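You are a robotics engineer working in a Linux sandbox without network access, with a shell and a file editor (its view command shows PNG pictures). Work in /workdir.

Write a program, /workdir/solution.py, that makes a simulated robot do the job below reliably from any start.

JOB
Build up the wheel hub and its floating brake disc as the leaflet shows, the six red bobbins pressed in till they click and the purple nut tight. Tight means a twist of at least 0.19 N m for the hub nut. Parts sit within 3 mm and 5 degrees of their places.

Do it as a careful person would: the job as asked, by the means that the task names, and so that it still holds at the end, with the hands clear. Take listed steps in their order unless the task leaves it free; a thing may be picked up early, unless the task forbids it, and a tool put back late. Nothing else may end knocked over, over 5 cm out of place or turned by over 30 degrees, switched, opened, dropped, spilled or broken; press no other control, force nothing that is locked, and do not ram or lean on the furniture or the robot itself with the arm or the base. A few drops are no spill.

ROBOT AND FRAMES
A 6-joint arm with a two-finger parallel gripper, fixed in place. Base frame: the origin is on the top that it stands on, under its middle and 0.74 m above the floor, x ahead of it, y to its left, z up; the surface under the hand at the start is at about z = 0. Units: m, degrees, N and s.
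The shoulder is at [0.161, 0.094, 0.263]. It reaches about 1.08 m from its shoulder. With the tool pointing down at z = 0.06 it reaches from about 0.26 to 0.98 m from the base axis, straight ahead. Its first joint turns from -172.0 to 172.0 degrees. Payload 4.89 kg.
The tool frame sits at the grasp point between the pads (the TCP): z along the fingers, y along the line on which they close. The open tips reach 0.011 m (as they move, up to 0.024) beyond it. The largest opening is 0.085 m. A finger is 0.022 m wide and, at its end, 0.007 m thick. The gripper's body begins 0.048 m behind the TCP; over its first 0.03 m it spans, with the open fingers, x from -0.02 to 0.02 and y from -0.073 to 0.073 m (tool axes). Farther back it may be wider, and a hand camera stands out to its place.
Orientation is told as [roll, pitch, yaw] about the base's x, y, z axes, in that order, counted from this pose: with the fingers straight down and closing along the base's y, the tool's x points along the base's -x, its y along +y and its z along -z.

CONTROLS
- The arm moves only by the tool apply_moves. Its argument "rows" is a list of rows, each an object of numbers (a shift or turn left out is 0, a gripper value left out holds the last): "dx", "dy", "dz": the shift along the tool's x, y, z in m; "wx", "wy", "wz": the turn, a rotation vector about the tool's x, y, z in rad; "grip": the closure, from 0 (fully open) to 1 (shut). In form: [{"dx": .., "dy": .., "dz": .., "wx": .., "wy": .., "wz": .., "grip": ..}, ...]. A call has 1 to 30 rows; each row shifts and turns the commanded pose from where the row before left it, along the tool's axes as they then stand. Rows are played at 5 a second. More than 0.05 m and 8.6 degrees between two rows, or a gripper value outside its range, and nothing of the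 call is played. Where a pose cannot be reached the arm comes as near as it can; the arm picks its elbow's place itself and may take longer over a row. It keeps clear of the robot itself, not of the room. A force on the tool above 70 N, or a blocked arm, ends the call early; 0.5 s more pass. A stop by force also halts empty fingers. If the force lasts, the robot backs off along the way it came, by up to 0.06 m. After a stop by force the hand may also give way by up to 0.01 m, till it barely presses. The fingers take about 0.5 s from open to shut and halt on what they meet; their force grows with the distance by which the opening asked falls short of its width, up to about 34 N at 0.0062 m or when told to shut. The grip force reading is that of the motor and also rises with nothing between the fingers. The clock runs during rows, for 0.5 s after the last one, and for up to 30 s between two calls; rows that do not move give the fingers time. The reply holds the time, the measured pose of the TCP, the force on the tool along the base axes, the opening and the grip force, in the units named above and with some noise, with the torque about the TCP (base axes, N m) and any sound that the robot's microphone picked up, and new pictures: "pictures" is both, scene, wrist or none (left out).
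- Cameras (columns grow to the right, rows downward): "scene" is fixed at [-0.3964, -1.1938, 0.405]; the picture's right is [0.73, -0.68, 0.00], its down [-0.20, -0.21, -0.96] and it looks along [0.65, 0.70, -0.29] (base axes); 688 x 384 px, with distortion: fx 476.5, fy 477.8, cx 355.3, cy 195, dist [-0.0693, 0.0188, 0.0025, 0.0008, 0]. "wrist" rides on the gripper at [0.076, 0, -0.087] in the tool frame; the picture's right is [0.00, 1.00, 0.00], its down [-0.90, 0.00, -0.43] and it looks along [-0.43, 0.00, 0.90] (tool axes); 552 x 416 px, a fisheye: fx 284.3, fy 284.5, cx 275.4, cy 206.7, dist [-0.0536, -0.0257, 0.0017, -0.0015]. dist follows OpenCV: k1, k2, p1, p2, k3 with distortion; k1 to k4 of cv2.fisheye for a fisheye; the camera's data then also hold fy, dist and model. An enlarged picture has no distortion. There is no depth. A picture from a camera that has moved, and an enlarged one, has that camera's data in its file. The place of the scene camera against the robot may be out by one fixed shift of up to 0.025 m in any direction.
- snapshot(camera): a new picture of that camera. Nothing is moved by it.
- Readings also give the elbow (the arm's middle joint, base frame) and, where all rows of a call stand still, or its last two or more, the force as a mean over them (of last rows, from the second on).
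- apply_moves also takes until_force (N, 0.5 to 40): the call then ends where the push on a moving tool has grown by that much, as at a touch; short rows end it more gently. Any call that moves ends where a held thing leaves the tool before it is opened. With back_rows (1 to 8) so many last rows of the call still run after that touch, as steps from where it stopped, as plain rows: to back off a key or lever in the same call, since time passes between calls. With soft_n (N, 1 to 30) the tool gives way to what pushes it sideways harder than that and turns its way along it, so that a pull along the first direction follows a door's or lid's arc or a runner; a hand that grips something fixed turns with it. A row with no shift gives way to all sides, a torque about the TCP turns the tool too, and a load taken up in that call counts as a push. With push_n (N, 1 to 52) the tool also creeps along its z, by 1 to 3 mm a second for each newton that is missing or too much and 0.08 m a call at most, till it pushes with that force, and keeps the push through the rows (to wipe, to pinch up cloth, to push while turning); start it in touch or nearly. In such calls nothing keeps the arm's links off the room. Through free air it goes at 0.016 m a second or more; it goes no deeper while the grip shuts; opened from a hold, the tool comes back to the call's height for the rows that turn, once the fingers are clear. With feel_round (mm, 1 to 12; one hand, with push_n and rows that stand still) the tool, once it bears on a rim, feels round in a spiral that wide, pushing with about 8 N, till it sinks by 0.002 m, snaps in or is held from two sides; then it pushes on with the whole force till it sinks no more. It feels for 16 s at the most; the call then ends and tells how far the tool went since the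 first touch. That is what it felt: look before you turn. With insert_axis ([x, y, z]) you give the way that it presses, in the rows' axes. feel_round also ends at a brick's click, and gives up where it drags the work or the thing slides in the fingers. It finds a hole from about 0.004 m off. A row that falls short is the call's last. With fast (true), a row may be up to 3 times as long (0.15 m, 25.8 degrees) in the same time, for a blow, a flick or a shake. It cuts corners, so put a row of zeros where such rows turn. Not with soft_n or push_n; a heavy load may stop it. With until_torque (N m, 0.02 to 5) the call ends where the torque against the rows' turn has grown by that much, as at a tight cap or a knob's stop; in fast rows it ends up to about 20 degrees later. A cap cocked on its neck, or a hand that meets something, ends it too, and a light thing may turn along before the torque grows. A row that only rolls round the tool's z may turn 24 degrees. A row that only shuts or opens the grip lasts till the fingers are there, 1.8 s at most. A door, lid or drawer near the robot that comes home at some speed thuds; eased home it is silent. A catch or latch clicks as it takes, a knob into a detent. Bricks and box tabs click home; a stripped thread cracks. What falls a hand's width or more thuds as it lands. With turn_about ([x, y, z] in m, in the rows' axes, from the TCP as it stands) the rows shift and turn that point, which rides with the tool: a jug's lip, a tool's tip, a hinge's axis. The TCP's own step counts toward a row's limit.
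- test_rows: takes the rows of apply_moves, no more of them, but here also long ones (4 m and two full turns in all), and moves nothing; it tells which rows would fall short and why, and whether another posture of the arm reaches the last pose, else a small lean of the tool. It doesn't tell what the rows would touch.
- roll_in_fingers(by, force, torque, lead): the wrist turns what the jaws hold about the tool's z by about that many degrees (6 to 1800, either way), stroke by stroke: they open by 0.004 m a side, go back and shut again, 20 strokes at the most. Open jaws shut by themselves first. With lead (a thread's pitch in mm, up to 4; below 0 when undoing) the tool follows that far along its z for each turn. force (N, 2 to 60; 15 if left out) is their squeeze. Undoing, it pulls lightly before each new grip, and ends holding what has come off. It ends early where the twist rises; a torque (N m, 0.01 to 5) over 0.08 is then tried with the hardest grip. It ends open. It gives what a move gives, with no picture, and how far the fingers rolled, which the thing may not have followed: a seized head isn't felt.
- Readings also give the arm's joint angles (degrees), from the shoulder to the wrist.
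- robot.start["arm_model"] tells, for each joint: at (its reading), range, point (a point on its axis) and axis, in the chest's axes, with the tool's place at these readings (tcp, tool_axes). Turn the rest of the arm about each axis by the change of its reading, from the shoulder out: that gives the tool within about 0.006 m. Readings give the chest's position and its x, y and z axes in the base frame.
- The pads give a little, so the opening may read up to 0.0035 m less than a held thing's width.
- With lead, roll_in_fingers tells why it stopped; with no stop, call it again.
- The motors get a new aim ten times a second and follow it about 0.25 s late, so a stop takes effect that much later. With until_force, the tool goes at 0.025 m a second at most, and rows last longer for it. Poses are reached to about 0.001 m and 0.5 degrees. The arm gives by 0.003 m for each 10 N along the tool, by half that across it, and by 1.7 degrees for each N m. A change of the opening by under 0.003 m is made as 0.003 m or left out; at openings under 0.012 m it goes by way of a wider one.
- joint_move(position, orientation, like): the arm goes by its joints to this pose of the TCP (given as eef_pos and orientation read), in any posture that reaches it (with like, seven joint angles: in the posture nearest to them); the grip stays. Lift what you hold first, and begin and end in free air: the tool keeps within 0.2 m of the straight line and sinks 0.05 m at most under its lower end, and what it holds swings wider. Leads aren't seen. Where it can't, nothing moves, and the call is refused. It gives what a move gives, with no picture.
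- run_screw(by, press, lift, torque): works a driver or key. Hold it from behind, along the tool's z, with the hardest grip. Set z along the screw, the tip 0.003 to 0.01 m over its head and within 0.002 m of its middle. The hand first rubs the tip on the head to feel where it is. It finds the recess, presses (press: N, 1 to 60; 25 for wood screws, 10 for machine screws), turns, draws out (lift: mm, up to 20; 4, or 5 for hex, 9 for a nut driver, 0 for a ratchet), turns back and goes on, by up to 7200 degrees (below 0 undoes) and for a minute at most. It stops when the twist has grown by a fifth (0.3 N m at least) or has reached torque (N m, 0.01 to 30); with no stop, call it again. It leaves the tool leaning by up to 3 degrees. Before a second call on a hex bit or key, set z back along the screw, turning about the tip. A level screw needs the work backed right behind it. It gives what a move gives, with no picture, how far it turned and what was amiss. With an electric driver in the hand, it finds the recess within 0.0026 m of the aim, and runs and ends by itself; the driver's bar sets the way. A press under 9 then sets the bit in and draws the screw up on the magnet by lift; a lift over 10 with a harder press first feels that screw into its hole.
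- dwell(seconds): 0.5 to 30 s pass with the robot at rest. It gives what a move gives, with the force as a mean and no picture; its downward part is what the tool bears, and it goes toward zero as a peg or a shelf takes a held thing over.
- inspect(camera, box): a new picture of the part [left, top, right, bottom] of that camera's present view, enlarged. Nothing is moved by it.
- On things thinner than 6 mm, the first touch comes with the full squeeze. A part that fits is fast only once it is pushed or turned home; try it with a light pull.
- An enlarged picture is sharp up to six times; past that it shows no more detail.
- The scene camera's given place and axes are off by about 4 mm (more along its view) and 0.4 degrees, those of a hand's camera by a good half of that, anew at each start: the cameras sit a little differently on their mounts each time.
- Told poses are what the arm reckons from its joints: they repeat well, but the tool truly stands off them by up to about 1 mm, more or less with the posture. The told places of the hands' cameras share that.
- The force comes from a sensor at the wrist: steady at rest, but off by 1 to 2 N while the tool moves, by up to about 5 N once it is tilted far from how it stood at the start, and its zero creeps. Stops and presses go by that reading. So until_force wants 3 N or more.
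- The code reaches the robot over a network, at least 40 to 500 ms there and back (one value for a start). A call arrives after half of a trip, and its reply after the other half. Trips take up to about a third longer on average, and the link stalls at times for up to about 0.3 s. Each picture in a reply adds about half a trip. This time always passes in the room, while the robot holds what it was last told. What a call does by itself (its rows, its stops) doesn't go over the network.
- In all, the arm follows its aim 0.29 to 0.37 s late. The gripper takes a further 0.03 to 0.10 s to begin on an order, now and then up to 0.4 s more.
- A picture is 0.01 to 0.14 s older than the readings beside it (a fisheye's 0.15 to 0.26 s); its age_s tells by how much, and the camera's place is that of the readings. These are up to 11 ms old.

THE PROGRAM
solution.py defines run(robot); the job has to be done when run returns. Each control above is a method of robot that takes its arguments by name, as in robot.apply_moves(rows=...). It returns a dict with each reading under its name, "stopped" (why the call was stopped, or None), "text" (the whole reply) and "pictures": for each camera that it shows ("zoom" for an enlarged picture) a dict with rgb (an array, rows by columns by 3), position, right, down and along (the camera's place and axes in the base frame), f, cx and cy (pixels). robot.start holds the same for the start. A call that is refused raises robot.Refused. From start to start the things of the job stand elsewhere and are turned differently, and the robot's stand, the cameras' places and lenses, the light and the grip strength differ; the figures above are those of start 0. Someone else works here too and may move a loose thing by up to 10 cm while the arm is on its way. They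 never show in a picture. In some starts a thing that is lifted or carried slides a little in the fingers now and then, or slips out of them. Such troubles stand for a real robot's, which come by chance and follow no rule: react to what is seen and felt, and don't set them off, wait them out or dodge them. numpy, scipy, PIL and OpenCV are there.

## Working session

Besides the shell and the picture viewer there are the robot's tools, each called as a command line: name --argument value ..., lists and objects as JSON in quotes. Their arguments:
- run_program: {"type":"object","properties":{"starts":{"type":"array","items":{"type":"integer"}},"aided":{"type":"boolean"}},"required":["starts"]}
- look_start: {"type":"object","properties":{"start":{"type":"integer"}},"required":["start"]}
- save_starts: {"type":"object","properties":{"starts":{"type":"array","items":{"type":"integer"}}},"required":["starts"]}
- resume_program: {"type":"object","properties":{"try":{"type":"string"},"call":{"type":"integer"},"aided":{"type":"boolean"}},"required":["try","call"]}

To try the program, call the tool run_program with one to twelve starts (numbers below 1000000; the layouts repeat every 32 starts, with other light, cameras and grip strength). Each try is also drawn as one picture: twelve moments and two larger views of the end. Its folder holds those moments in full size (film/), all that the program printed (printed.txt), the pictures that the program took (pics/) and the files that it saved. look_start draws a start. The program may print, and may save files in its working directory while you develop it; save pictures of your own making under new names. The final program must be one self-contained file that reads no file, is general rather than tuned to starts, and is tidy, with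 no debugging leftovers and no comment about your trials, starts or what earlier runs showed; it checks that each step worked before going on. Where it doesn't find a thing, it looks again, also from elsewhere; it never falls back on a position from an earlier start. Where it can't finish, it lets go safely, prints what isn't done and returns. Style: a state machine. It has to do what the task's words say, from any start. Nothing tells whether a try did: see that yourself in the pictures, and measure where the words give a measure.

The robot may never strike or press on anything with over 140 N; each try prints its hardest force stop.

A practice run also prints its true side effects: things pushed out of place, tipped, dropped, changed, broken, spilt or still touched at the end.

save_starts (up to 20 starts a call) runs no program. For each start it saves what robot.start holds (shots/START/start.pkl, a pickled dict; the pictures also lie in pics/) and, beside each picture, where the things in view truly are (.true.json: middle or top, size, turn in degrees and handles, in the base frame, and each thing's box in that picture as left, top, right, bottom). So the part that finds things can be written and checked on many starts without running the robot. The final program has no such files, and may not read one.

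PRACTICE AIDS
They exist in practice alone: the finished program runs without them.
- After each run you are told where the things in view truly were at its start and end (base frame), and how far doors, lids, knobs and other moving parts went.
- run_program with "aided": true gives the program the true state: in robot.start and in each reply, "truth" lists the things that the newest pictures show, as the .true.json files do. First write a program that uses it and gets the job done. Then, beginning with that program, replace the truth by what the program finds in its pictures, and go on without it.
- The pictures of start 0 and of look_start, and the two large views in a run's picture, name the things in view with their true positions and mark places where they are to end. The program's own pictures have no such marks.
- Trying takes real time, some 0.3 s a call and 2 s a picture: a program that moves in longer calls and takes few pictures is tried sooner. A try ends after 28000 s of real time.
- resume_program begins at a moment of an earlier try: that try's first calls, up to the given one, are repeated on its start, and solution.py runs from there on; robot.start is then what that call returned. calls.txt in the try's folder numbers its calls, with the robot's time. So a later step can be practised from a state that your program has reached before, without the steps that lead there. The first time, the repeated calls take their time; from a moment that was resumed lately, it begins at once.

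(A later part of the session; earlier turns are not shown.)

```bash
cd /workdir && sed -n 420,510p my/src/i_assembly.py; cat my/src/e_find.py; ls runs/043_start339/pics | head -80 | tr '\n' ' '
```

```text
        return pose.distance_to(expected) > 3 * MM or angle_between(pose.axis, expected.axis) > 3

    def sight(self, goal):
        """Corrects a goal from one look at both the held part and what it is to go into."""
        bench, arm = self.bench, self.arm
        if self.part.shape is BOBBIN:
            (mate,), shape, depth_play = bench.fitted(DISC), HOLE, 0
            expected = flat_pose([*goal.p[:2], mate.pose.p[2] + 4 * MM])
        else:
            (mate,), shape, depth_play = bench.fitted(CARRIER), CARRIER, 1 * MM
            expected = mate.pose
        self.check_grip(also=[around(expected.p, 8 * MM)] if shape is HOLE else [])
        solids = bench.solids(self.part, mate) + placed(self.part.shape.solids, arm.tool @ arm.load.grip)
        play = np.array([10 * MM, 10 * MM, depth_play, 0, 0, 0])
        pose, share = fit_shape(self.grip_views, shape, expected, play, solids, windows=(2.2, 1.5, 0.9, 0.6))
        return goal.shifted((pose.p - expected.p) * [1, 1, 0]) if share > GOOD_FIT else goal

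    def slide_down(self, target, point, force=7, pace=4 * MM, slack=0.5 * MM):
        """Lowers the held part, rubbing round for the way in where it catches. Gives whether it got there."""
        arm, resting = self.arm, self.arm.force
        for radius in (1 * MM, 1.4 * MM, 2 * MM, None):
            drop = min(0, (target(point) - arm.tool(point))[2])
            if not arm.feel(drop * Z, force, pace) or (arm.tool(point) - target(point))[2] < slack:
                return True
            if radius:
                yielding = np.clip((arm.force - resting) * [1, 1, 0] / (2 * STIFFNESS), -MM, MM)
                centre = arm.aim.shifted(yielding - 1 * MM * Z)
                arm.play([centre.shifted(radius * bearing_to(a)) for a in range(0, 390, 30)] + [centre] * REST_ROWS)
        return False

    def let_go(self):
        arm = self.arm
        arm.set_opening(self.berth.opening)
        arm.load = None
        arm.travel([arm.aim.shifted(self.berth.back + (self.berth.tool.p[2] - arm.aim.p[2]) * Z)])

    def let_go_here(self, load):
        load.part.pose, load.part.examined = self.arm.tool @ load.grip, False
        self.berth = Berth(self.arm.aim, max(load.width, load.part.shape.width) + 8 * MM, HOVER * Z, 0)
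        self.let_go()

    def touch_down(self):
        """Lowers the held part onto its spot on the table. Gives whether it got there."""
        arm, load = self.arm, self.arm.load
        target = load.tool_for(self.goal)
        arm.align(target.shifted(self.berth.back), load.grip.p, 2 * MM)
        if not arm.feel_to(target.shifted(4 * MM * Z), load.grip.p, 5, pace=3 * MM):
            arm.feel_to(target.shifted(-1.5 * MM * Z), load.grip.p, 4, pace=0.7 * MM)
        load.part.pose, load.part.examined = arm.tool @ load.grip, False
        return load.part.pose.p[2] < self.goal.p[2] + 4 * MM

    def back_off(self):
        """Frees the hand of what it holds, and takes it up by the freest of a few straight ways."""
        arm = self.arm
        if arm.load:
            self.set_down()
        if arm.tool.p[2] < self.bench.level + 0.2:
            room, outward = Room(self.bench, self.part), unit((arm.tool.p - BASE_AXIS) * [1, 1, 0])
            ways = 0.07 * unit(np.array([Z, Z - arm.tool.axis, -arm.tool.axis, outward + 0.3 * Z]))
            arm.feel(max(ways, key=lambda way: sum(min(room.for_hand(arm.aim.shifted(share * way), arm.opening), 4 * MM)
                                                   for share in (0.1, 0.3, 0.6, 1))), 15, pace=5 * MM)

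    def set_down(self):
        """Puts the held part on a free spot. The disc, or a part that sticks, is left on what lies beneath it."""
        arm, load, part = self.arm, self.arm.load, self.arm.load.part
        if part.shape is not DISC and not arm.feel(max(0, self.bench.lift_over(arm.tool @ load.grip)) * Z, 15):
            room, spots = Room(self.bench, part), self.bench.free_spots(part)
            for errand in (Errand(part, spots), Errand(part, spots, righting=False)):
                for self.goal, self.berth in itertools.islice(errand.placings(room, load, arm.aim), 6):
                    if self.go_to(self.berth.hover, then=[self.berth.tool]):
                        self.touch_down()
                        return self.let_go()
        self.leave_beneath()

    def leave_beneath(self):
        """Lowers the held part until it bears on something, and lets go."""
        arm, load = self.arm, self.arm.load
        force, arm.load = 11 if load.part.shape is DISC else 4, None
        while arm.aim.p[2] > self.bench.level and not arm.feel(-0.03 * Z, force, pace=2 * MM):
            continue
        self.let_go_here(load)


def run(robot):
    Assembly(robot).run()
# ---------------------------------------------------------------------------------------------
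# Finding things on the table
# ---------------------------------------------------------------------------------------------


def ramp(value, start, end):
    return np.clip((value - start) / (end - start), 0, 1)


# By kind: how well hues (red, blue, brightness) match it, the radii in mm between which it shows
# that colour, and the least score that counts as a find.
LOOKS = {
    HUB: (lambda r, b, v: ramp(r, -0.08, -0.18) * ramp(b, 0.1, 0.22), 0, 68, 0.45),
    DISC: (lambda r, b, v: ramp(r, -0.05, -0.14) * ramp(b, 0.08, 0.18) * ramp(v, -0.9, -0.6), 76, 98, 0.4),
    CARRIER: (lambda r, b, v: ramp(b, -0.2, -0.45) * ramp(r, 0.4, 0.25), 22, 50, 0.45),
    TOOTHED_RING: (lambda r, b, v: ramp(v, -0.3, -0.7) * ramp(r, 0.3, 0.15) * ramp(b, 0.45, 0.3), 18, 28, 0.45),
    BEARING: (lambda r, b, v: ramp(r + b, 0.08, 0.25) * ramp(b, 0.45, 0.3) * ramp(r, 0.65, 0.5), 19, 26, 0.25),
    SPACER: (lambda r, b, v: ramp(b + 0.6 * r, 0.15, 0.35) * ramp(r, 0.02, -0.08), 16, 23, 0.2),
    NUT: (lambda r, b, v: ramp(b, 0.25, 0.5) * ramp(r, -0.04, 0.05), 16, 25, 0.3),
    BOBBIN: (lambda r, b, v: ramp(r, 0.3, 0.6), 0, 7, 0.3),
}


class TableMap:
    """Views put together as seen from straight above, on a level a little over the table top."""
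    STEP = 2 * MM

    def __init__(self, views, centre, z, hidden_by=(), half=0.76):
        steps = np.arange(-half, half, self.STEP)
        self.points = np.dstack([*np.meshgrid(centre[0] + steps, centre[1] + steps), np.full((len(steps),) * 2, z)])
        total, weights = 0, 1e-12
        for view in views:
            uv, to_eye = view.project(self.points), view.camera.p - self.points
            free = sample(view.usable * ~view.cover(hidden_by, grow=1), uv) > 0.99
            weight = free * (to_eye[..., 2] / np.linalg.norm(to_eye, axis=2) ** 3) ** 3
            total, weights = total + sample(view.hues, uv) * weight[..., None], weights + weight
        self.hues, self.seen = (total / weights[..., None]).astype(np.float32), weights > 0.05

    def table_edge(self):
        """The corners of the table top, as far as it shows."""
        bare = self.seen & (np.abs(self.hues) < [0.1, 0.1, 0.8]).all(2)
        _, labels, stats, _ = cv2.connectedComponentsWithStats(
            cv2.morphologyEx(bare.astype(np.uint8), cv2.MORPH_OPEN, np.ones((13, 13))))
        largest = labels == 1 + np.argmax(stats[1:, cv2.CC_STAT_AREA])
        return cv2.convexHull(self.points[largest][:, :2].astype(np.float32))

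    def ring_mean(self, values, inner, outer):
        """The mean over a ring round each place, and the share of that ring that was seen."""
        n = int(outer * MM / self.STEP) + 1
        r = np.hypot(*np.mgrid[-n:n + 1, -n:n + 1]) * self.STEP / MM
        ring = ((r >= inner) & (r <= outer)).astype(np.float32)
        seen = self.seen.astype(np.float32)
        share = cv2.filter2D(seen, -1, ring / ring.sum())
        return cv2.filter2D(values * seen, -1, ring / ring.sum()) / np.maximum(share, 0.3), share

    def find(self, shape, most, allowed=lambda place: True):
        """The places, best first, where something has the colour and size of this kind."""
        colour, inner, outer, least = LOOKS[shape]
        match = colour(*self.hues.transpose(2, 0, 1)).astype(np.float32)
        score, share = self.ring_mean(match, inner, outer)
        edge = shape.radius / MM * (1.4 if shape is HUB else 1) + 6
        score -= self.ring_mean(match, edge, edge + 8)[0]
        if inner:
            score -= 0.7 * self.ring_mean(match, 0, 0.6 * inner)[0]
        score[share < 0.3] = 0
        finds = []
        while len(finds) < most and score.max() > least:
            row, column = np.unravel_index(score.argmax(), score.shape)
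            place = self.points[row, column] * [1, 1, 0]
            if allowed(place):
                finds.append(place)
            cv2.circle(score, (int(column), int(row)), int(1.8 * shape.radius / self.STEP), 0, -1)
        return finds


def best_turn(views, shape, pose, turns, solids=(), blur=2 * MM):
    poses = [pose.spun(a) for a in turns]
    return poses[np.argmax(outline_scores(views, shape.other_edges, poses, blur, solids))]


def spot_carrier(view):
    """Roughly where the gold carrier lies, as the fixed camera shows it, or None."""
    gold = (view.hues[..., 1] < -0.4) & (np.abs(view.hues[..., 0]) < 0.25)
    count, _, stats, middles = cv2.connectedComponentsWithStats(gold.astype(np.uint8))
    return view.on_level(middles[1 + np.argmax(stats[1:, cv2.CC_STAT_AREA])], 0)[0] if count > 1 else None


def find_hub(views, near):
    """The rough pose of the hub jig, or None."""
    offsets = sorted(itertools.product((0, -18 * MM, 18 * MM), repeat=2), key=np.linalg.norm)
    for place, (x, y) in itertools.product(TableMap(views, near, 15 * MM, STAND, half=0.45).find(HUB, 3), offsets):
        pose = search_shape(views, HUB, flat_pose(place + [x, y, 0]), 12 * MM)
        pose = best_turn(views, HUB, pose, np.arange(0, 360, 1.5), placed(HUB.solids[:2], pose), blur=1.2 * MM)
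        pose, share = fit_shape(views, HUB, pose, ON_A_LEVEL, windows=(5, 3, 2))
        if share > 0.57:
            return pose
    return None


def gauge_hub(views, hub, mount):
    """The hub jig's exact pose from close views, and how well it fits. Adjusts the views' common mount as well."""
    fits, play = [], ANY_WAY * [1, 1, 1, 0, 0, 1]
    for shift in [(0, 0, 0), *itertools.product((-3.5 * MM, 3.5 * MM), repeat=3)]:
        mount[:] = *shift, 0, 0, 0
        pose, share = fit_shape(views, HUB, hub, play, STAND, (5, 3, 1.5, 0.9, 0.6, 0.6), mount=mount)
        fits.append((pose, share, mount.copy()))
    pose, share, mount[:] = max(fits, key=lambda fit: fit[1])
    return pose, share


def find_furniture(views, shape, near, solids=()):
    """The pose of a large, straight-edged thing that stands near a place, and how well it fits."""
    tries = [search_shape(views, shape, near.spun(a), span, solids, any_turn=False)
             for a in (-6, 0, 6) for span in (0.05, 0.13)]
    fits = [fit_shape(views, shape, pose, ON_A_LEVEL, solids, windows=(9, 5, 3)) for pose in tries]
    return max(fits, key=lambda fit: fit[1])


def find_disc_rest(views, disc):
    on_table = flat_pose(disc.p - 22 * MM * Z)
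    pose = best_turn(views, DISC_REST, on_table, np.arange(0, 180, 2), placed(DISC.solids, disc))
    return fit_shape(views, DISC_REST, pose, ON_A_LEVEL, placed(DISC.solids, disc), windows=(6, 4, 2))


def apart(place, parts, distance):
    return all(level_distance(place, part.pose.p) > distance for part in parts)


def find_loose_parts(views, bench, wanted):
    """Loose parts on the table or on the hub, and others that show the right colour but no clear outline.

    wanted tells how many of each kind to look for.
    """
    screens = STAND + placed(LEAFLET.solids, bench.furniture[LEAFLET]) + placed(HUB.solids[:1], bench.hub)
    stack = [solid for part in bench.fitted() for solid in part.solids]
    low, middle, high = (TableMap(views, bench.hub.p, bench.level + z * MM, screens) for z in (10, 26, 52))
    beneath = TableMap(views, bench.hub.p, bench.level + 10 * MM, screens + stack)
    if bench.edge is None:
        bench.edge = low.table_edge()
    covered = max([HUB.solids[1].half[0]] + [part.shape.radius for part in bench.fitted()])
    solids, clear, doubtful = bench.solids(), [], []
    for shape, count in wanted.items():
        def on_table(place):
            return bench.from_edge(place) > 0 and bench.from_hub(place) > 0.05

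        def on_hub(place):
            return bench.from_hub(place) < covered and apart(place, bench.fitted(shape), 0.012)

        def blank_looks(find):
            return sum(part.shape is shape and level_distance(part.middle, find[0]) < 0.02 for part in bench.blanks)

        table_map, lying_at = {DISC: (middle, 22 * MM), BOBBIN: (beneath, 0)}.get(shape, (low, 0))
        places = [(place, lying_at) for place in table_map.find(shape, count + 2, on_table)]
        places += [(place, 41 * MM) for place in high.find(shape, count, on_hub)]
        found = []
        for place, z in sorted(places, key=blank_looks):
            rough = flat_pose(place + (bench.level + z) * Z)
            pose, share = rough, 1
            if shape is not BOBBIN:
                pose = search_shape(views, shape, rough, 8 * MM, solids)
                pose, share = fit_shape(views, shape, pose, ON_A_LEVEL, solids, windows=(3, 2))
            if len(found) < count and apart(pose.p, found, 1.7 * shape.radius) and share > 0.4:
                found.append(Part(shape, pose))
            else:
                doubtful.append(Part(shape, rough))
        clear += found
    return clear, doubtful
000_scene.json 000_scene.png 000_wrist.json 000_wrist.png 006_wrist.json 006_wrist.png 010_wrist.json 010_wrist.png 013_wrist.json 013_wrist.png 017_wrist.json 017_wrist.png 020_wrist.json 020_wrist.png 024_wrist.json 024_wrist.png 027_wrist.json 027_wrist.png 031_zoom.json 031_zoom.png 035_zoom.json 035_zoom.png 040_zoom.json 040_zoom.png 044_zoom.json 044_zoom.png 048_zoom.json 048_zoom.png 052_zoom.json 052_zoom.png 056_zoom.json 056_zoom.png 061_zoom.json 061_zoom.png 068_zoom.json 068_zoom.png 078_zoom.json 078_zoom.png 081_zoom.json 081_zoom.png 086_zoom.json 086_zoom.png 103_wrist.json 103_wrist.png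 106_wrist.json 106_wrist.png 110_wrist.json 110_wrist.png 113_wrist.json 113_wrist.png 116_wrist.json 116_wrist.png 120_wrist.json 120_wrist.png 124_zoom.json 124_zoom.png 127_zoom.json 127_zoom.png 131_zoom.json 131_zoom.png 134_zoom.json 134_zoom.png 138_zoom.json 138_zoom.png 143_wrist.json 143_wrist.png 146_wrist.json 146_wrist.png 149_wrist.json 149_wrist.png 152_wrist.json 152_wrist.png 156_wrist.json 156_wrist.png 159_wrist.json 159_wrist.png 163_zoom.json 163_zoom.png 166_zoom.json 166_zoom.png 
```

```bash
cd /workdir && cat my/src/g_plan.py
```

```text
# ---------------------------------------------------------------------------------------------
# What stands where, and planning round it
# ---------------------------------------------------------------------------------------------

LEAFLET_ORDER = [CARRIER, DISC] + [BOBBIN] * 6 + [TOOTHED_RING, BEARING, SPACER, BEARING, NUT]
HOVER = 0.04                # the hand takes its last look this far short of a grasp
LEAST_ROOM = 1.2 * MM       # between the hand and anything that it is not to touch
TRAVEL_ROOM = 14 * MM
TRAVEL_HEIGHT = 0.035       # of the lowest point that moves across the table
DISC_SAG = 3.7              # of the disc when it is held by its rim
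TOWING_TILT = 14
DRAGGING_LEANS = (-45, -30, -15, 0, 15, 30, 45, 54, 62, 68)


@dataclass(eq=False)
class Part:
    shape: Shape
    pose: Pose
    examined: bool = False
    fitted: bool = False

    @property
    def solids(self):
        any_way_round = self.shape is BOBBIN and not self.examined
        return placed([tube(0, 14, (0, 30))] if any_way_round else self.shape.solids, self.pose)

    @property
    def middle(self):
        return self.pose(Z * self.shape.height / 2)


@dataclass
class Bench:
    """What is known to stand on the table."""
    hub: Pose
    furniture: dict = field(default_factory=dict)
    parts: list = field(default_factory=list)
    blanks: list = field(default_factory=list)      # parts that a close look did not bear out
    edge: np.ndarray = None

    @property
    def level(self):
        return self.hub.p[2]

    @property
    def stack_top(self):
        """The place on the spindle up to which it is filled."""
        heights = [part.shape.height for part in self.fitted() if part.shape not in (DISC, BOBBIN)]
        return self.hub.p + Z * (36 * MM + sum(heights))

    @property
    def next_shape(self):
        return (LEAFLET_ORDER + [None])[len(self.fitted())]

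    def solids(self, *without):
        solids = STAND + placed(HUB.solids + STUDS.solids + [WALL], self.hub)
        for shape, pose in self.furniture.items():
            solids += placed(shape.solids, pose)
        return solids + [solid for part in self.parts if part not in without for solid in part.solids]

    def loose(self, shape=None):
        return [part for part in self.parts if not part.fitted and shape in (None, part.shape)]

    def fitted(self, shape=None):
        return [part for part in self.parts if part.fitted and shape in (None, part.shape)]

    def from_hub(self, point):
        return level_distance(point, self.hub.p)

    def from_edge(self, point):
        return cv2.pointPolygonTest(self.edge, (float(point[0]), float(point[1])), True)

    def crowds_hub(self, part):
        """Whether a part lies where the fitted disc would keep the hand from it."""
        return self.from_hub(part.middle) < DISC.radius + max(part.shape.radius, 0.024) + 0.012

    def seats(self, shape):
        """The poses in which the next part of this kind can come to rest in its place."""
        if shape is CARRIER:
            return [self.hub.shifted(36 * MM * Z).spun(a) for a in (30, 150, 270)]
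        if shape is DISC:
            carrier = self.fitted(CARRIER)[0].pose
            return [flat_pose(self.hub.p + 41 * MM * Z, carrier.yaw + a) for a in range(0, 360, 60)]
        if shape is BOBBIN:
            disc = self.fitted(DISC)[0].pose
            holes = [disc(HOLE_CIRCLE * bearing_to(a)) - 6 * MM * Z for a in range(0, 360, 60)]
            places = [hole for hole in holes if apart(hole, self.fitted(BOBBIN), 0.02)]
        else:
            places = [self.stack_top]
        return [flat_pose(place + shape.travel * Z, a) for place in places for a in range(0, 360, 15)]

    def is_seated(self, part):
        """Whether a part sits in its place; a bobbin may still want its press, the nut its turns."""
        sunk = part.shape.travel + 2 * MM
        proud, tilt = {BOBBIN: (2.5 * MM, 10), NUT: (2.5 * MM, 6)}.get(part.shape, (1.5 * MM, 3.5))
        yaw = {CARRIER: 2.5, DISC: 0.7}.get(part.shape, 360)
        return part.pose.tilt < tilt and any(
            level_distance(part.pose.p, seat.p) < 2 * MM and -sunk < part.pose.p[2] - seat.p[2] < proud
            and abs(wrap(part.pose.yaw - seat.yaw)) < yaw for seat in self.seats(part.shape))

    def on_spindle(self, part):
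        return part.shape not in (DISC, BOBBIN) and self.from_hub(part.pose.p) < 0.015

    def heights_at(self, part):
        """The lowest and the highest that a part can lie, going by where it is."""
        if self.on_spindle(part):
            return self.stack_top[2], self.level + SPINDLE_TOP
        return self.level, self.level + (0.08 if self.from_hub(part.pose.p) < DISC.radius else 0.045)

    def free_spots(self, part, count=5):
        """Places on the table, nearest first, with room for a part and for the fingers round it."""
        steps = np.arange(-0.6, 0.6, 0.02)
        spots = np.array([self.hub((x, y, 0)) for x in steps for y in steps])
        room = np.min([distance_to_any(self.solids(part), spots + z * Z, 0.2) for z in (0.01, 0.06)], axis=0)
        radius = max(part.shape.radius, 0.02)
        cost = np.linalg.norm(spots - part.middle, axis=1) + 8 * np.maximum(0, radius + 0.06 - room)
        good = (room > radius + 0.025) & (np.linalg.norm(spots - self.hub.p, axis=1) > radius + 0.15)
        chosen, whole = [part.middle], Room(self, part)
        for spot in spots[good][np.argsort(cost[good])]:
            above = [Pose(spot + z * Z, tool_axes(heading(spot))) for z in (0.15, 0.03)]
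            if (self.from_edge(spot) > radius + 0.07 and all(math.dist(spot, other) > 0.05 for other in chosen)
                    and all(posture(tool).strain < 0.25 and whole.for_hand(tool, WIDE_OPEN) > 0.01 for tool in above)):
                chosen.append(spot)
                if len(chosen) > count:
                    break
        return chosen[1:]

    def lift_over(self, pose):
        """How far a part has to rise from a pose to be free to travel."""
        round_spindle = self.from_hub(pose.p) < 0.045 and pose.p[2] > self.level + 0.03
        return self.level + SPINDLE_TOP + 10 * MM - pose.p[2] if round_spindle else HOVER - 10 * MM


@dataclass
class Load:
    """A part in the hand; grip is its pose in the tool's frame, width its size between the fingers."""
    part: Part
    grip: Pose
    width: float

    def tool_for(self, pose):
        return pose @ self.grip.inverse()

    def tipped(self, tool, degrees):
        """The tool pose that tips a part up about the point of its rim that is farthest from the fingers."""
        pose = tool @ self.grip
        inward = pose.R @ unit(self.grip.inverse().p * [-1, -1, 0])
        hinge = pose.p + self.part.shape.radius * inward
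        return Pose(hinge, turn(np.cross(pose.axis, inward), degrees)) @ tool.shifted(-hinge)


@dataclass
class Berth:
    """A tool pose with room for the fingers to open, and the way in or out."""
    tool: Pose
    opening: float
    back: np.ndarray
    cost: float

    @property
    def hover(self):
        return self.tool.shifted(self.back)


class Room:
    """The free space on a bench, with some of its parts left out."""

    def __init__(self, bench, *without):
        self.bench, self.level, self.solids = bench, bench.level, bench.solids(*without)
        self.wall = WALL.at(bench.hub)

    def for_hand(self, tool, opening, most_strain=1.0):
        """The least gap round the hand and the arm; negative if they cannot be there."""
        stance = posture(tool)
        tips, rest, extra = hand_skin(round(opening / MM))
        tips, rest, balls = tool(tips), tool(rest), stance.balls
        if stance.strain >= most_strain or tips[:, 2].min() < self.level + 0.6 * MM:
            return -1.0
        near_hand = self.solids + [stance.shoulder]
        gaps = [distance_to_any(near_hand, tips, 0.02),
                np.minimum(distance_to_any(near_hand, rest, 0.025), rest[:, 2] - self.level) - extra,
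                np.minimum(distance_to_any(self.solids, balls[:, :3], 0.09), balls[:, 2] - self.level) - balls[:, 3],
                self.wall.distance(stance.elbow) - ELBOW_RADIUS]
        return min(gap.min() for gap in gaps)

    def for_load(self, tool, load):
        return distance_to_any(self.solids, (tool @ load.grip)(load.part.shape.skin), 0.02).min() if load else 1.0

    def berth(self, tool, width, backs):
        """The best way for the fingers to come to something of this width or to leave it, or None."""
        shut, best = self.for_hand(tool, width), None
        if shut < LEAST_ROOM:
            return None
        for (rank, back), gap in itertools.product(enumerate(backs), (7 * MM, 4.5 * MM, 2.5 * MM)):
            room = shut
            for share in np.linspace(0, 1, 2 + int(np.linalg.norm(back) / 0.015)):
                if room >= LEAST_ROOM:
                    room = min(room, self.for_hand(tool.shifted(share * back), width + 2 * gap))
            cost = 3 * max(0, 7 - min(room, gap) / MM) + max(0, 7 - gap / MM) + 2 * rank
            if room >= LEAST_ROOM and (best is None or cost < best.cost):
                best = Berth(tool, width + 2 * gap, back, cost)
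            if best and best.opening > width + 2 * min(gap, room) - MM:
                break
        return best

    def lets_through(self, path, load):
        """Whether a held part can go along a path without coming much nearer to anything than it is."""
        least = min(2.5 * MM, distance_to_any(self.solids, load.part.pose(load.part.shape.skin)).min() - 0.7 * MM)
        poses = traced(path, 5 * MM, 5)[::-1]
        return (self.for_load(path[-1], load) > 3 * MM and all(self.for_load(tool, load) >= least for tool in poses)
                and all(self.for_hand(tool, load.width) >= LEAST_ROOM / 2 for tool in poses[::2]))

    def routes(self, start, end, opening, load=None):
        """Clear paths from one tool pose to another, the lowest and shortest first."""
        def gap(tool):
            return min(self.for_hand(tool, opening, most_strain), self.for_load(tool, load))

        def clear(tool):
            """Room is to grow with the distance from either end."""
            return gap(tool) >= min(TRAVEL_ROOM, *(room - 1 * MM + 0.15 * tool.distance_to(at) for at, room in ends))

        def raised(tool, height):
            lowest = tool(hand_skin(round(opening / MM))[0])[:, 2].min()
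            if load:
                lowest = min(lowest, (tool @ load.grip)(load.part.shape.skin)[:, 2].min())
            return tool.shifted(max(0, self.level + height - lowest) * Z)

        most_strain = max(1.0, posture(start).strain + 0.1)
        ends = [(start, max(gap(start), -2 * MM)), (end, max(gap(end), 0))]
        outward = unit(((start.p + end.p) / 2 - BASE_AXIS) * [1, 1, 0])
        detours = [0 * Z] + [far * (turn(Z, a) @ outward) for far in (0.1, 0.2) for a in (0, 90, 180, 270)]
        # An option has a height, a detour and a manner: both ends rise to the height, or only the far or the near one.
        options = itertools.product([0, 0.02, 0.04, 0.065, 0.095, 0.14, 0.2, 0.28], detours, (0.5, 0, 1))
        for rise, detour, manner in sorted(options, key=lambda o: o[0] + np.linalg.norm(o[1]) + 0.06 * (o[2] != 0.5)):
            a, b = raised(start, TRAVEL_HEIGHT + rise * (manner > 0)), raised(end, TRAVEL_HEIGHT + rise * (manner < 1))
            via = raised(Pose((a.p + b.p) / 2 + detour, glide(a, b, [manner])[0].R), TRAVEL_HEIGHT + rise)
            path = ([start] + [a] * (a.distance_to(start) > MM) + [via] * bool(detour.any() or manner != 0.5)
                    + [b] * (b.distance_to(end) > MM) + [end])
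            if all(posture(tool).strain < most_strain for tool in path[1:]):
                if all(map(clear, traced(path, 0.06, 35)[1:])) and all(map(clear, traced(path, 12 * MM, 7)[1:])):
                    yield path

    def viewpoints(self, here, target, radius, distance, slants, taken=()):
        """Tool poses, best first, that show a place from a side unlike those of the poses already taken."""
        marks = target + 4 * MM * Z + circle(radius / MM, 0, count=8)[:, :3]
        here_yaw, options = posture(here).yaw, []
        for yaw, (rank, slant), farther in itertools.product(range(0, 360, 15), enumerate(slants), (0, 0.05, 0.11)):
            axes = tool_axes(yaw, CAMERA_SLANT - slant)
            eye = target + (distance + farther) * (turn(Z, yaw) @ turn(Y, -slant) @ Z)
            tool = Pose(eye - axes @ CAMERA_PLACE, axes)
            stance = posture(tool)
            if stance.strain < 0.9:
                alike = sum(max(0, 75 - abs(wrap(yaw - other.yaw))) for other in taken)
                cost = 2 * alike + 15 * rank + 400 * farther + 40 * stance.strain + 0.12 * abs(stance.yaw - here_yaw)
                options.append((cost, eye, tool))

        def judged(cost, eye, tool):
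            low = tool.p[2] < self.level + 0.06
            if low or self.for_hand(tool, WIDE_OPEN) < TRAVEL_ROOM or self.for_hand(tool, 0) < 5 * MM:
                return None
            return cost + 150 * (1 - in_sight(eye, marks, self.solids).mean()), tool

        return best_first(options, judged, 60)


def high_ways(start, azimuth):
    """Paths, easiest first, that take the hand high over the table toward an azimuth. Some swivel off the post."""
    def strain(path):
        return sum(posture(tool).strain ** 2 for tool in traced([start] + path, 0.02, 5)[2:])

    angle, paths = wrap(azimuth - heading(start.p)), []
    for swivel, share in itertools.product((0, 0.2, 0.4), (0.5, 0.75)):
        toward = heading(start.p) + share * angle
        paths.append([Pose(BASE_AXIS, turn(Z, swivel * angle)) @ start.shifted(-BASE_AXIS),
                      Pose(0.46 * bearing_to(toward) + 0.38 * Z, tool_axes(toward))])
    return sorted(paths, key=strain)


def best_first(options, judged, patience):
    """Goes through (cost, ...) options lazily, weighing a few at a time.

    judged gives an option's full cost and what to yield for it, or nothing to rule it out.
    """
    waiting, order = [], itertools.count()
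    for option in sorted(options, key=lambda option: option[0]):
        while waiting and (waiting[0][0] <= option[0] or len(waiting) >= patience):
            yield heapq.heappop(waiting)[2]
        verdict = judged(*option)
        if verdict:
            heapq.heappush(waiting, (verdict[0], next(order), verdict[1]))
    while waiting:
        yield heapq.heappop(waiting)[2]


def lean_of(tool):
    return angle_between(tool.axis, -Z)


def rim_frames(disc, level):
    """Grip frames on the disc's rim, between its tabs."""
    return [(disc.spun(a) @ Pose((0, 87 * MM, level))).spun(flip) for a in range(0, 360, 60) for flip in (0, 180)]


def grip_frames(part):
    """Frames on a part, each with its cost: the fingertips reach down to the origin and close along the y axis."""
    pose, shape = part.pose, part.shape
    if shape is DISC:
        return [(cost, frame) for level, cost in ((shape.tip_level, 0), (-6 * MM, 12))
                for frame in rim_frames(pose, level)]
    if pose.tilt < 40:
        return [(0, (pose @ Pose(shape.tip_level * Z)).spun(a)) for a in range(0, 360, 15)]
    if shape is not BOBBIN:
        return []
    if pose.tilt > 140:
        return [(0, Pose(pose(18.3 * MM * Z), swing(Z, -pose.axis)).spun(a)) for a in range(0, 360, 15)]
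    return [(0, flat_pose(pose(BOBBIN_HEAD) - depth * MM * Z, heading(pose.axis) + flip))
            for depth in (6.8, 4.5) for flip in (0, 180)]


def grasp_tool(frame, lean, width, cornered=0.27):
    """The tool pose for a grip frame. A leaning hand takes the part near the low corner of its pads."""
    along_pad = np.clip(cornered * lean, -8, 8) * MM
    axes = tool_axes(0, lean)
    raised = (PAD_HALF_WIDTH - abs(along_pad)) * abs(np.sin(np.radians(lean)))
    return frame @ Pose(raised * Z - axes @ [-along_pad, 0, tip_reach(width)], axes)


def resting_poses(load, tool, spots, righting):
    """Poses in which to set a part down. To right a bobbin that is on its head, it is toppled first."""
    pose = tool @ load.grip
    toppling = righting and pose.tilt > 140
    axes = (turn(tool.R[:, 1], 72) if toppling else swing(pose.axis, Z) if righting else np.eye(3)) @ pose.R
    tips = load.grip.inverse()(hand_skin(round(load.width / MM))[0])
    lift = max(3.5 * MM * toppling - (load.part.shape.skin @ axes[2]).min(), 1 * MM - (tips @ axes[2]).min())
    return [Pose(spot + lift * Z, turn(Z, a) @ axes) for spot in spots for a in range(0, 360, 20)]


def placings(room, load, here, goals, most_lean, patience):
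    """The goals, best first, at which the hand has room to let go, each with its berth."""
    def judged(cost, goal, tool):
        backs = [room.bench.lift_over(goal) * Z]
        berth = room.berth(tool, load.width, backs)
        return berth and (cost + berth.cost, (goal, berth))

    options, here_yaw = [], posture(here).yaw
    for goal in goals:
        tool = load.tool_for(goal)
        stance = posture(tool) if lean_of(tool) <= most_lean else None
        if stance and stance.strain < 0.9:
            cost = 20 * stance.strain + 0.03 * abs(stance.yaw - here_yaw) + 30 * here.distance_to(tool)
            options.append((cost, goal, tool))
    return best_first(options, judged, patience)


@dataclass
class Errand:
    """A part that is to be fitted, or else set down at one of some spots."""
    part: Part
    spots: list = None
    righting: bool = True
    width_play = 3.5 * MM

    def load(self, tool):
        """How the part will sit in the hand once it is lifted."""
        part, pose = self.part, self.part.pose
        if part.shape is DISC:
            pinch = tool(8 * MM * Z)
            pose = Pose(pinch, turn(unit(np.cross(Z, pose.p - pinch)), DISC_SAG)) @ pose.shifted(-pinch)
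        return Load(part, tool.inverse() @ pose, part.shape.width)

    def way_out(self, room, load):
        """The tool poses that lift the part clear, sliding it first if something overhangs it, or None."""
        pose = self.part.pose
        lift, eased = room.bench.lift_over(pose) * Z, load.tool_for(pose.shifted(4.5 * MM * Z))
        for slide in [0 * Z] + [far * MM * bearing_to(a) for far in (15, 30, 50, 80) for a in range(0, 360, 30)]:
            path = [eased, eased.shifted(slide), eased.shifted(slide + lift)]
            if room.lets_through(path, load):
                return path if slide.any() else path[::2]
        return None

    def placings(self, room, load, tool, patience=30):
        if self.spots is not None:
            return placings(room, load, tool, resting_poses(load, tool, self.spots, self.righting), 66, patience)
        most_lean = 42 if self.part.shape is DISC else 13
        return placings(room, load, tool, room.bench.seats(self.part.shape), most_lean, patience)

    def grasps(self, room, here):
        """The berths, best first, from which the part can be lifted and brought to a goal."""
        part, here_yaw = self.part, posture(here).yaw
        turning = self.righting and part.pose.tilt > 40
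        if turning:
            leans = [(lean, cornered) for lean in (-8, -15, -28, -35, -45, 45) for cornered in (0.1, 0.17)]
        else:
            leans = [(lean, 0.27) for lean in range(-40, 61, 10)]
        options = []
        for (cost, frame), (lean, cornered) in itertools.product(grip_frames(part), leans):
            tool = grasp_tool(frame, lean, part.shape.width, cornered)
            stance = posture(tool)
            if stance.strain < 0.9:
                cost += abs(lean) * (0.2 if turning else 1) + 20 * stance.strain + 0.02 * abs(stance.yaw - here_yaw)
                options.append((cost, tool))

        def judged(cost, tool):
            load = self.load(tool)
            berth = room.berth(tool, part.shape.width, [-HOVER * tool.axis, HOVER * Z][:1 + (lean_of(tool) > 5)])
            placing = berth and next(self.placings(room, load, tool, 1), None)
            path = placing and self.way_out(room, load)
            return path and (cost + berth.cost + 200 * level_distance(path[0].p, path[-1].p), berth)

        return best_first(options, judged, 12)


@dataclass
class Towing:
    """A disc that lies too flat for a firm grasp: the very fingertips slide it up to a prop and tip it onto that."""
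    part: Part
    width_play = 3.5 * MM

    def load(self, tool):
        return Load(self.part, tool.inverse() @ self.part.pose, DISC.width)

    def way_out(self, room, load):
        """The tool poses that bring the raised side over the disc rest or the bobbin board, or None."""
        props = [solid for shape, pose in room.bench.furniture.items() if shape is not LEAFLET
                 for solid in placed(shape.solids, pose)]
        tool = load.tool_for(self.part.pose)
        outward = unit((tool.p - self.part.pose.p) * [1, 1, 0])
        rim = (load.tipped(tool, 3) @ load.grip)(DISC.skin)
        rim, raised = rim[(rim - self.part.pose.p) @ outward > 0.04], load.tipped(tool, TOWING_TILT)
        for tipped, a in itertools.product((0.025, 0.035, 0.06, 0.3), (0, -20, 20, -40, 40, -60, 60)):
            way = turn(Z, a) @ outward
            far = next((far for far in np.arange(0.01, 0.34, 0.005)
                        if distance_to_any(props, rim + far * way).min() < -6 * MM), None)
            if far:
                level = max(0, far - tipped) * way
                path = [tool.shifted(level), raised.shifted(level), raised.shifted(far * way)]
                if room.lets_through([tool] + path, load):
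                    return path
        return None

    def grasps(self, room, here):
        """The berths, best first, from which the disc can be brought onto a prop."""
        def judged(cost, tool):
            berth = room.berth(tool, DISC.width, [HOVER * Z])
            path = berth and self.way_out(room, self.load(tool))
            if not path:
                return None
            return cost + berth.cost + 100 * tool.distance_to(path[0]) + 900 * path[1].distance_to(path[2]), berth

        disc, here_yaw = self.part.pose, posture(here).yaw
        frames = rim_frames(disc, 1.1 * MM + max(0, room.level - disc.p[2]))
        tools = [grasp_tool(frame, 0, DISC.width) for frame in frames]
        options = [(20 * posture(tool).strain + 0.02 * abs(posture(tool).yaw - here_yaw), tool) for tool in tools]
        return best_first(options, judged, 12)


@dataclass
class Dragging:
    """A bobbin that lies too near to something for a proper grasp: the fingers take it anyhow and slide it clear."""
    part: Part
    width_play = 10 * MM

    def load(self, tool):
        grip = tool.inverse() @ self.part.pose
        return Load(self.part, grip, np.ptp(grip(BOBBIN.skin)[:, 1]))

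    def way_out(self, room, load):
        """The tool pose, a short slide away, that leaves the most room round the bobbin, or None."""
        def room_after(slide):
            return distance_to_any(room.solids, self.part.middle + slide + [0 * Z, 0.03 * Z], 0.05).min()

        tool = load.tool_for(self.part.pose)
        slides = [far * bearing_to(a) for far in (0.025, 0.04, 0.07) for a in range(0, 360, 30)]
        for slide in sorted(slides, key=lambda slide: 0.2 * np.linalg.norm(slide) - room_after(slide)):
            end = tool.shifted(slide)
            if (room_after(slide) > room_after(0 * Z) + 8 * MM and room.lets_through([tool, end], load)
                    and all(room.for_hand(end.shifted(z * Z), load.width + 8 * MM) > LEAST_ROOM for z in (0, HOVER))):
                return [end]
        return None

    def grasps(self, room, here):
        """The berths, best first, from which the bobbin can be slid clear."""
        def judged(cost, tool):
            load = self.load(tool)
            berth = room.berth(tool, load.width, [-HOVER * tool.axis, HOVER * Z][:1 + (lean_of(tool) > 5)])
            return berth and self.way_out(room, load) and (cost + berth.cost, berth)

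        head, options, here_yaw = self.part.pose(BOBBIN_HEAD), [], posture(here).yaw
        for yaw, aside, lean in itertools.product(range(0, 360, 15), (0, -3, 3, -7, 7), DRAGGING_LEANS):
            frame = flat_pose(head, yaw)
            skin = (frame.inverse() @ self.part.pose)(BOBBIN.skin)
            low, high = skin.min(0), skin.max(0)
            tool = grasp_tool(frame @ Pose((aside * MM, (low[1] + high[1]) / 2, low[2] + 2 * MM)), lean, BOBBIN.width)
            x, _, z = tool.inverse()(head)
            covered, stance = min(PAD_HALF_WIDTH - abs(x), tip_reach(BOBBIN.width) - z), posture(tool)
            if covered > 2 * MM and stance.strain < 0.9:
                cost = 0.3 * abs(lean) - 3 * covered / MM + 20 * stance.strain + 0.02 * abs(stance.yaw - here_yaw)
                options.append((cost, tool))
        return best_first(options, judged, 12)
```

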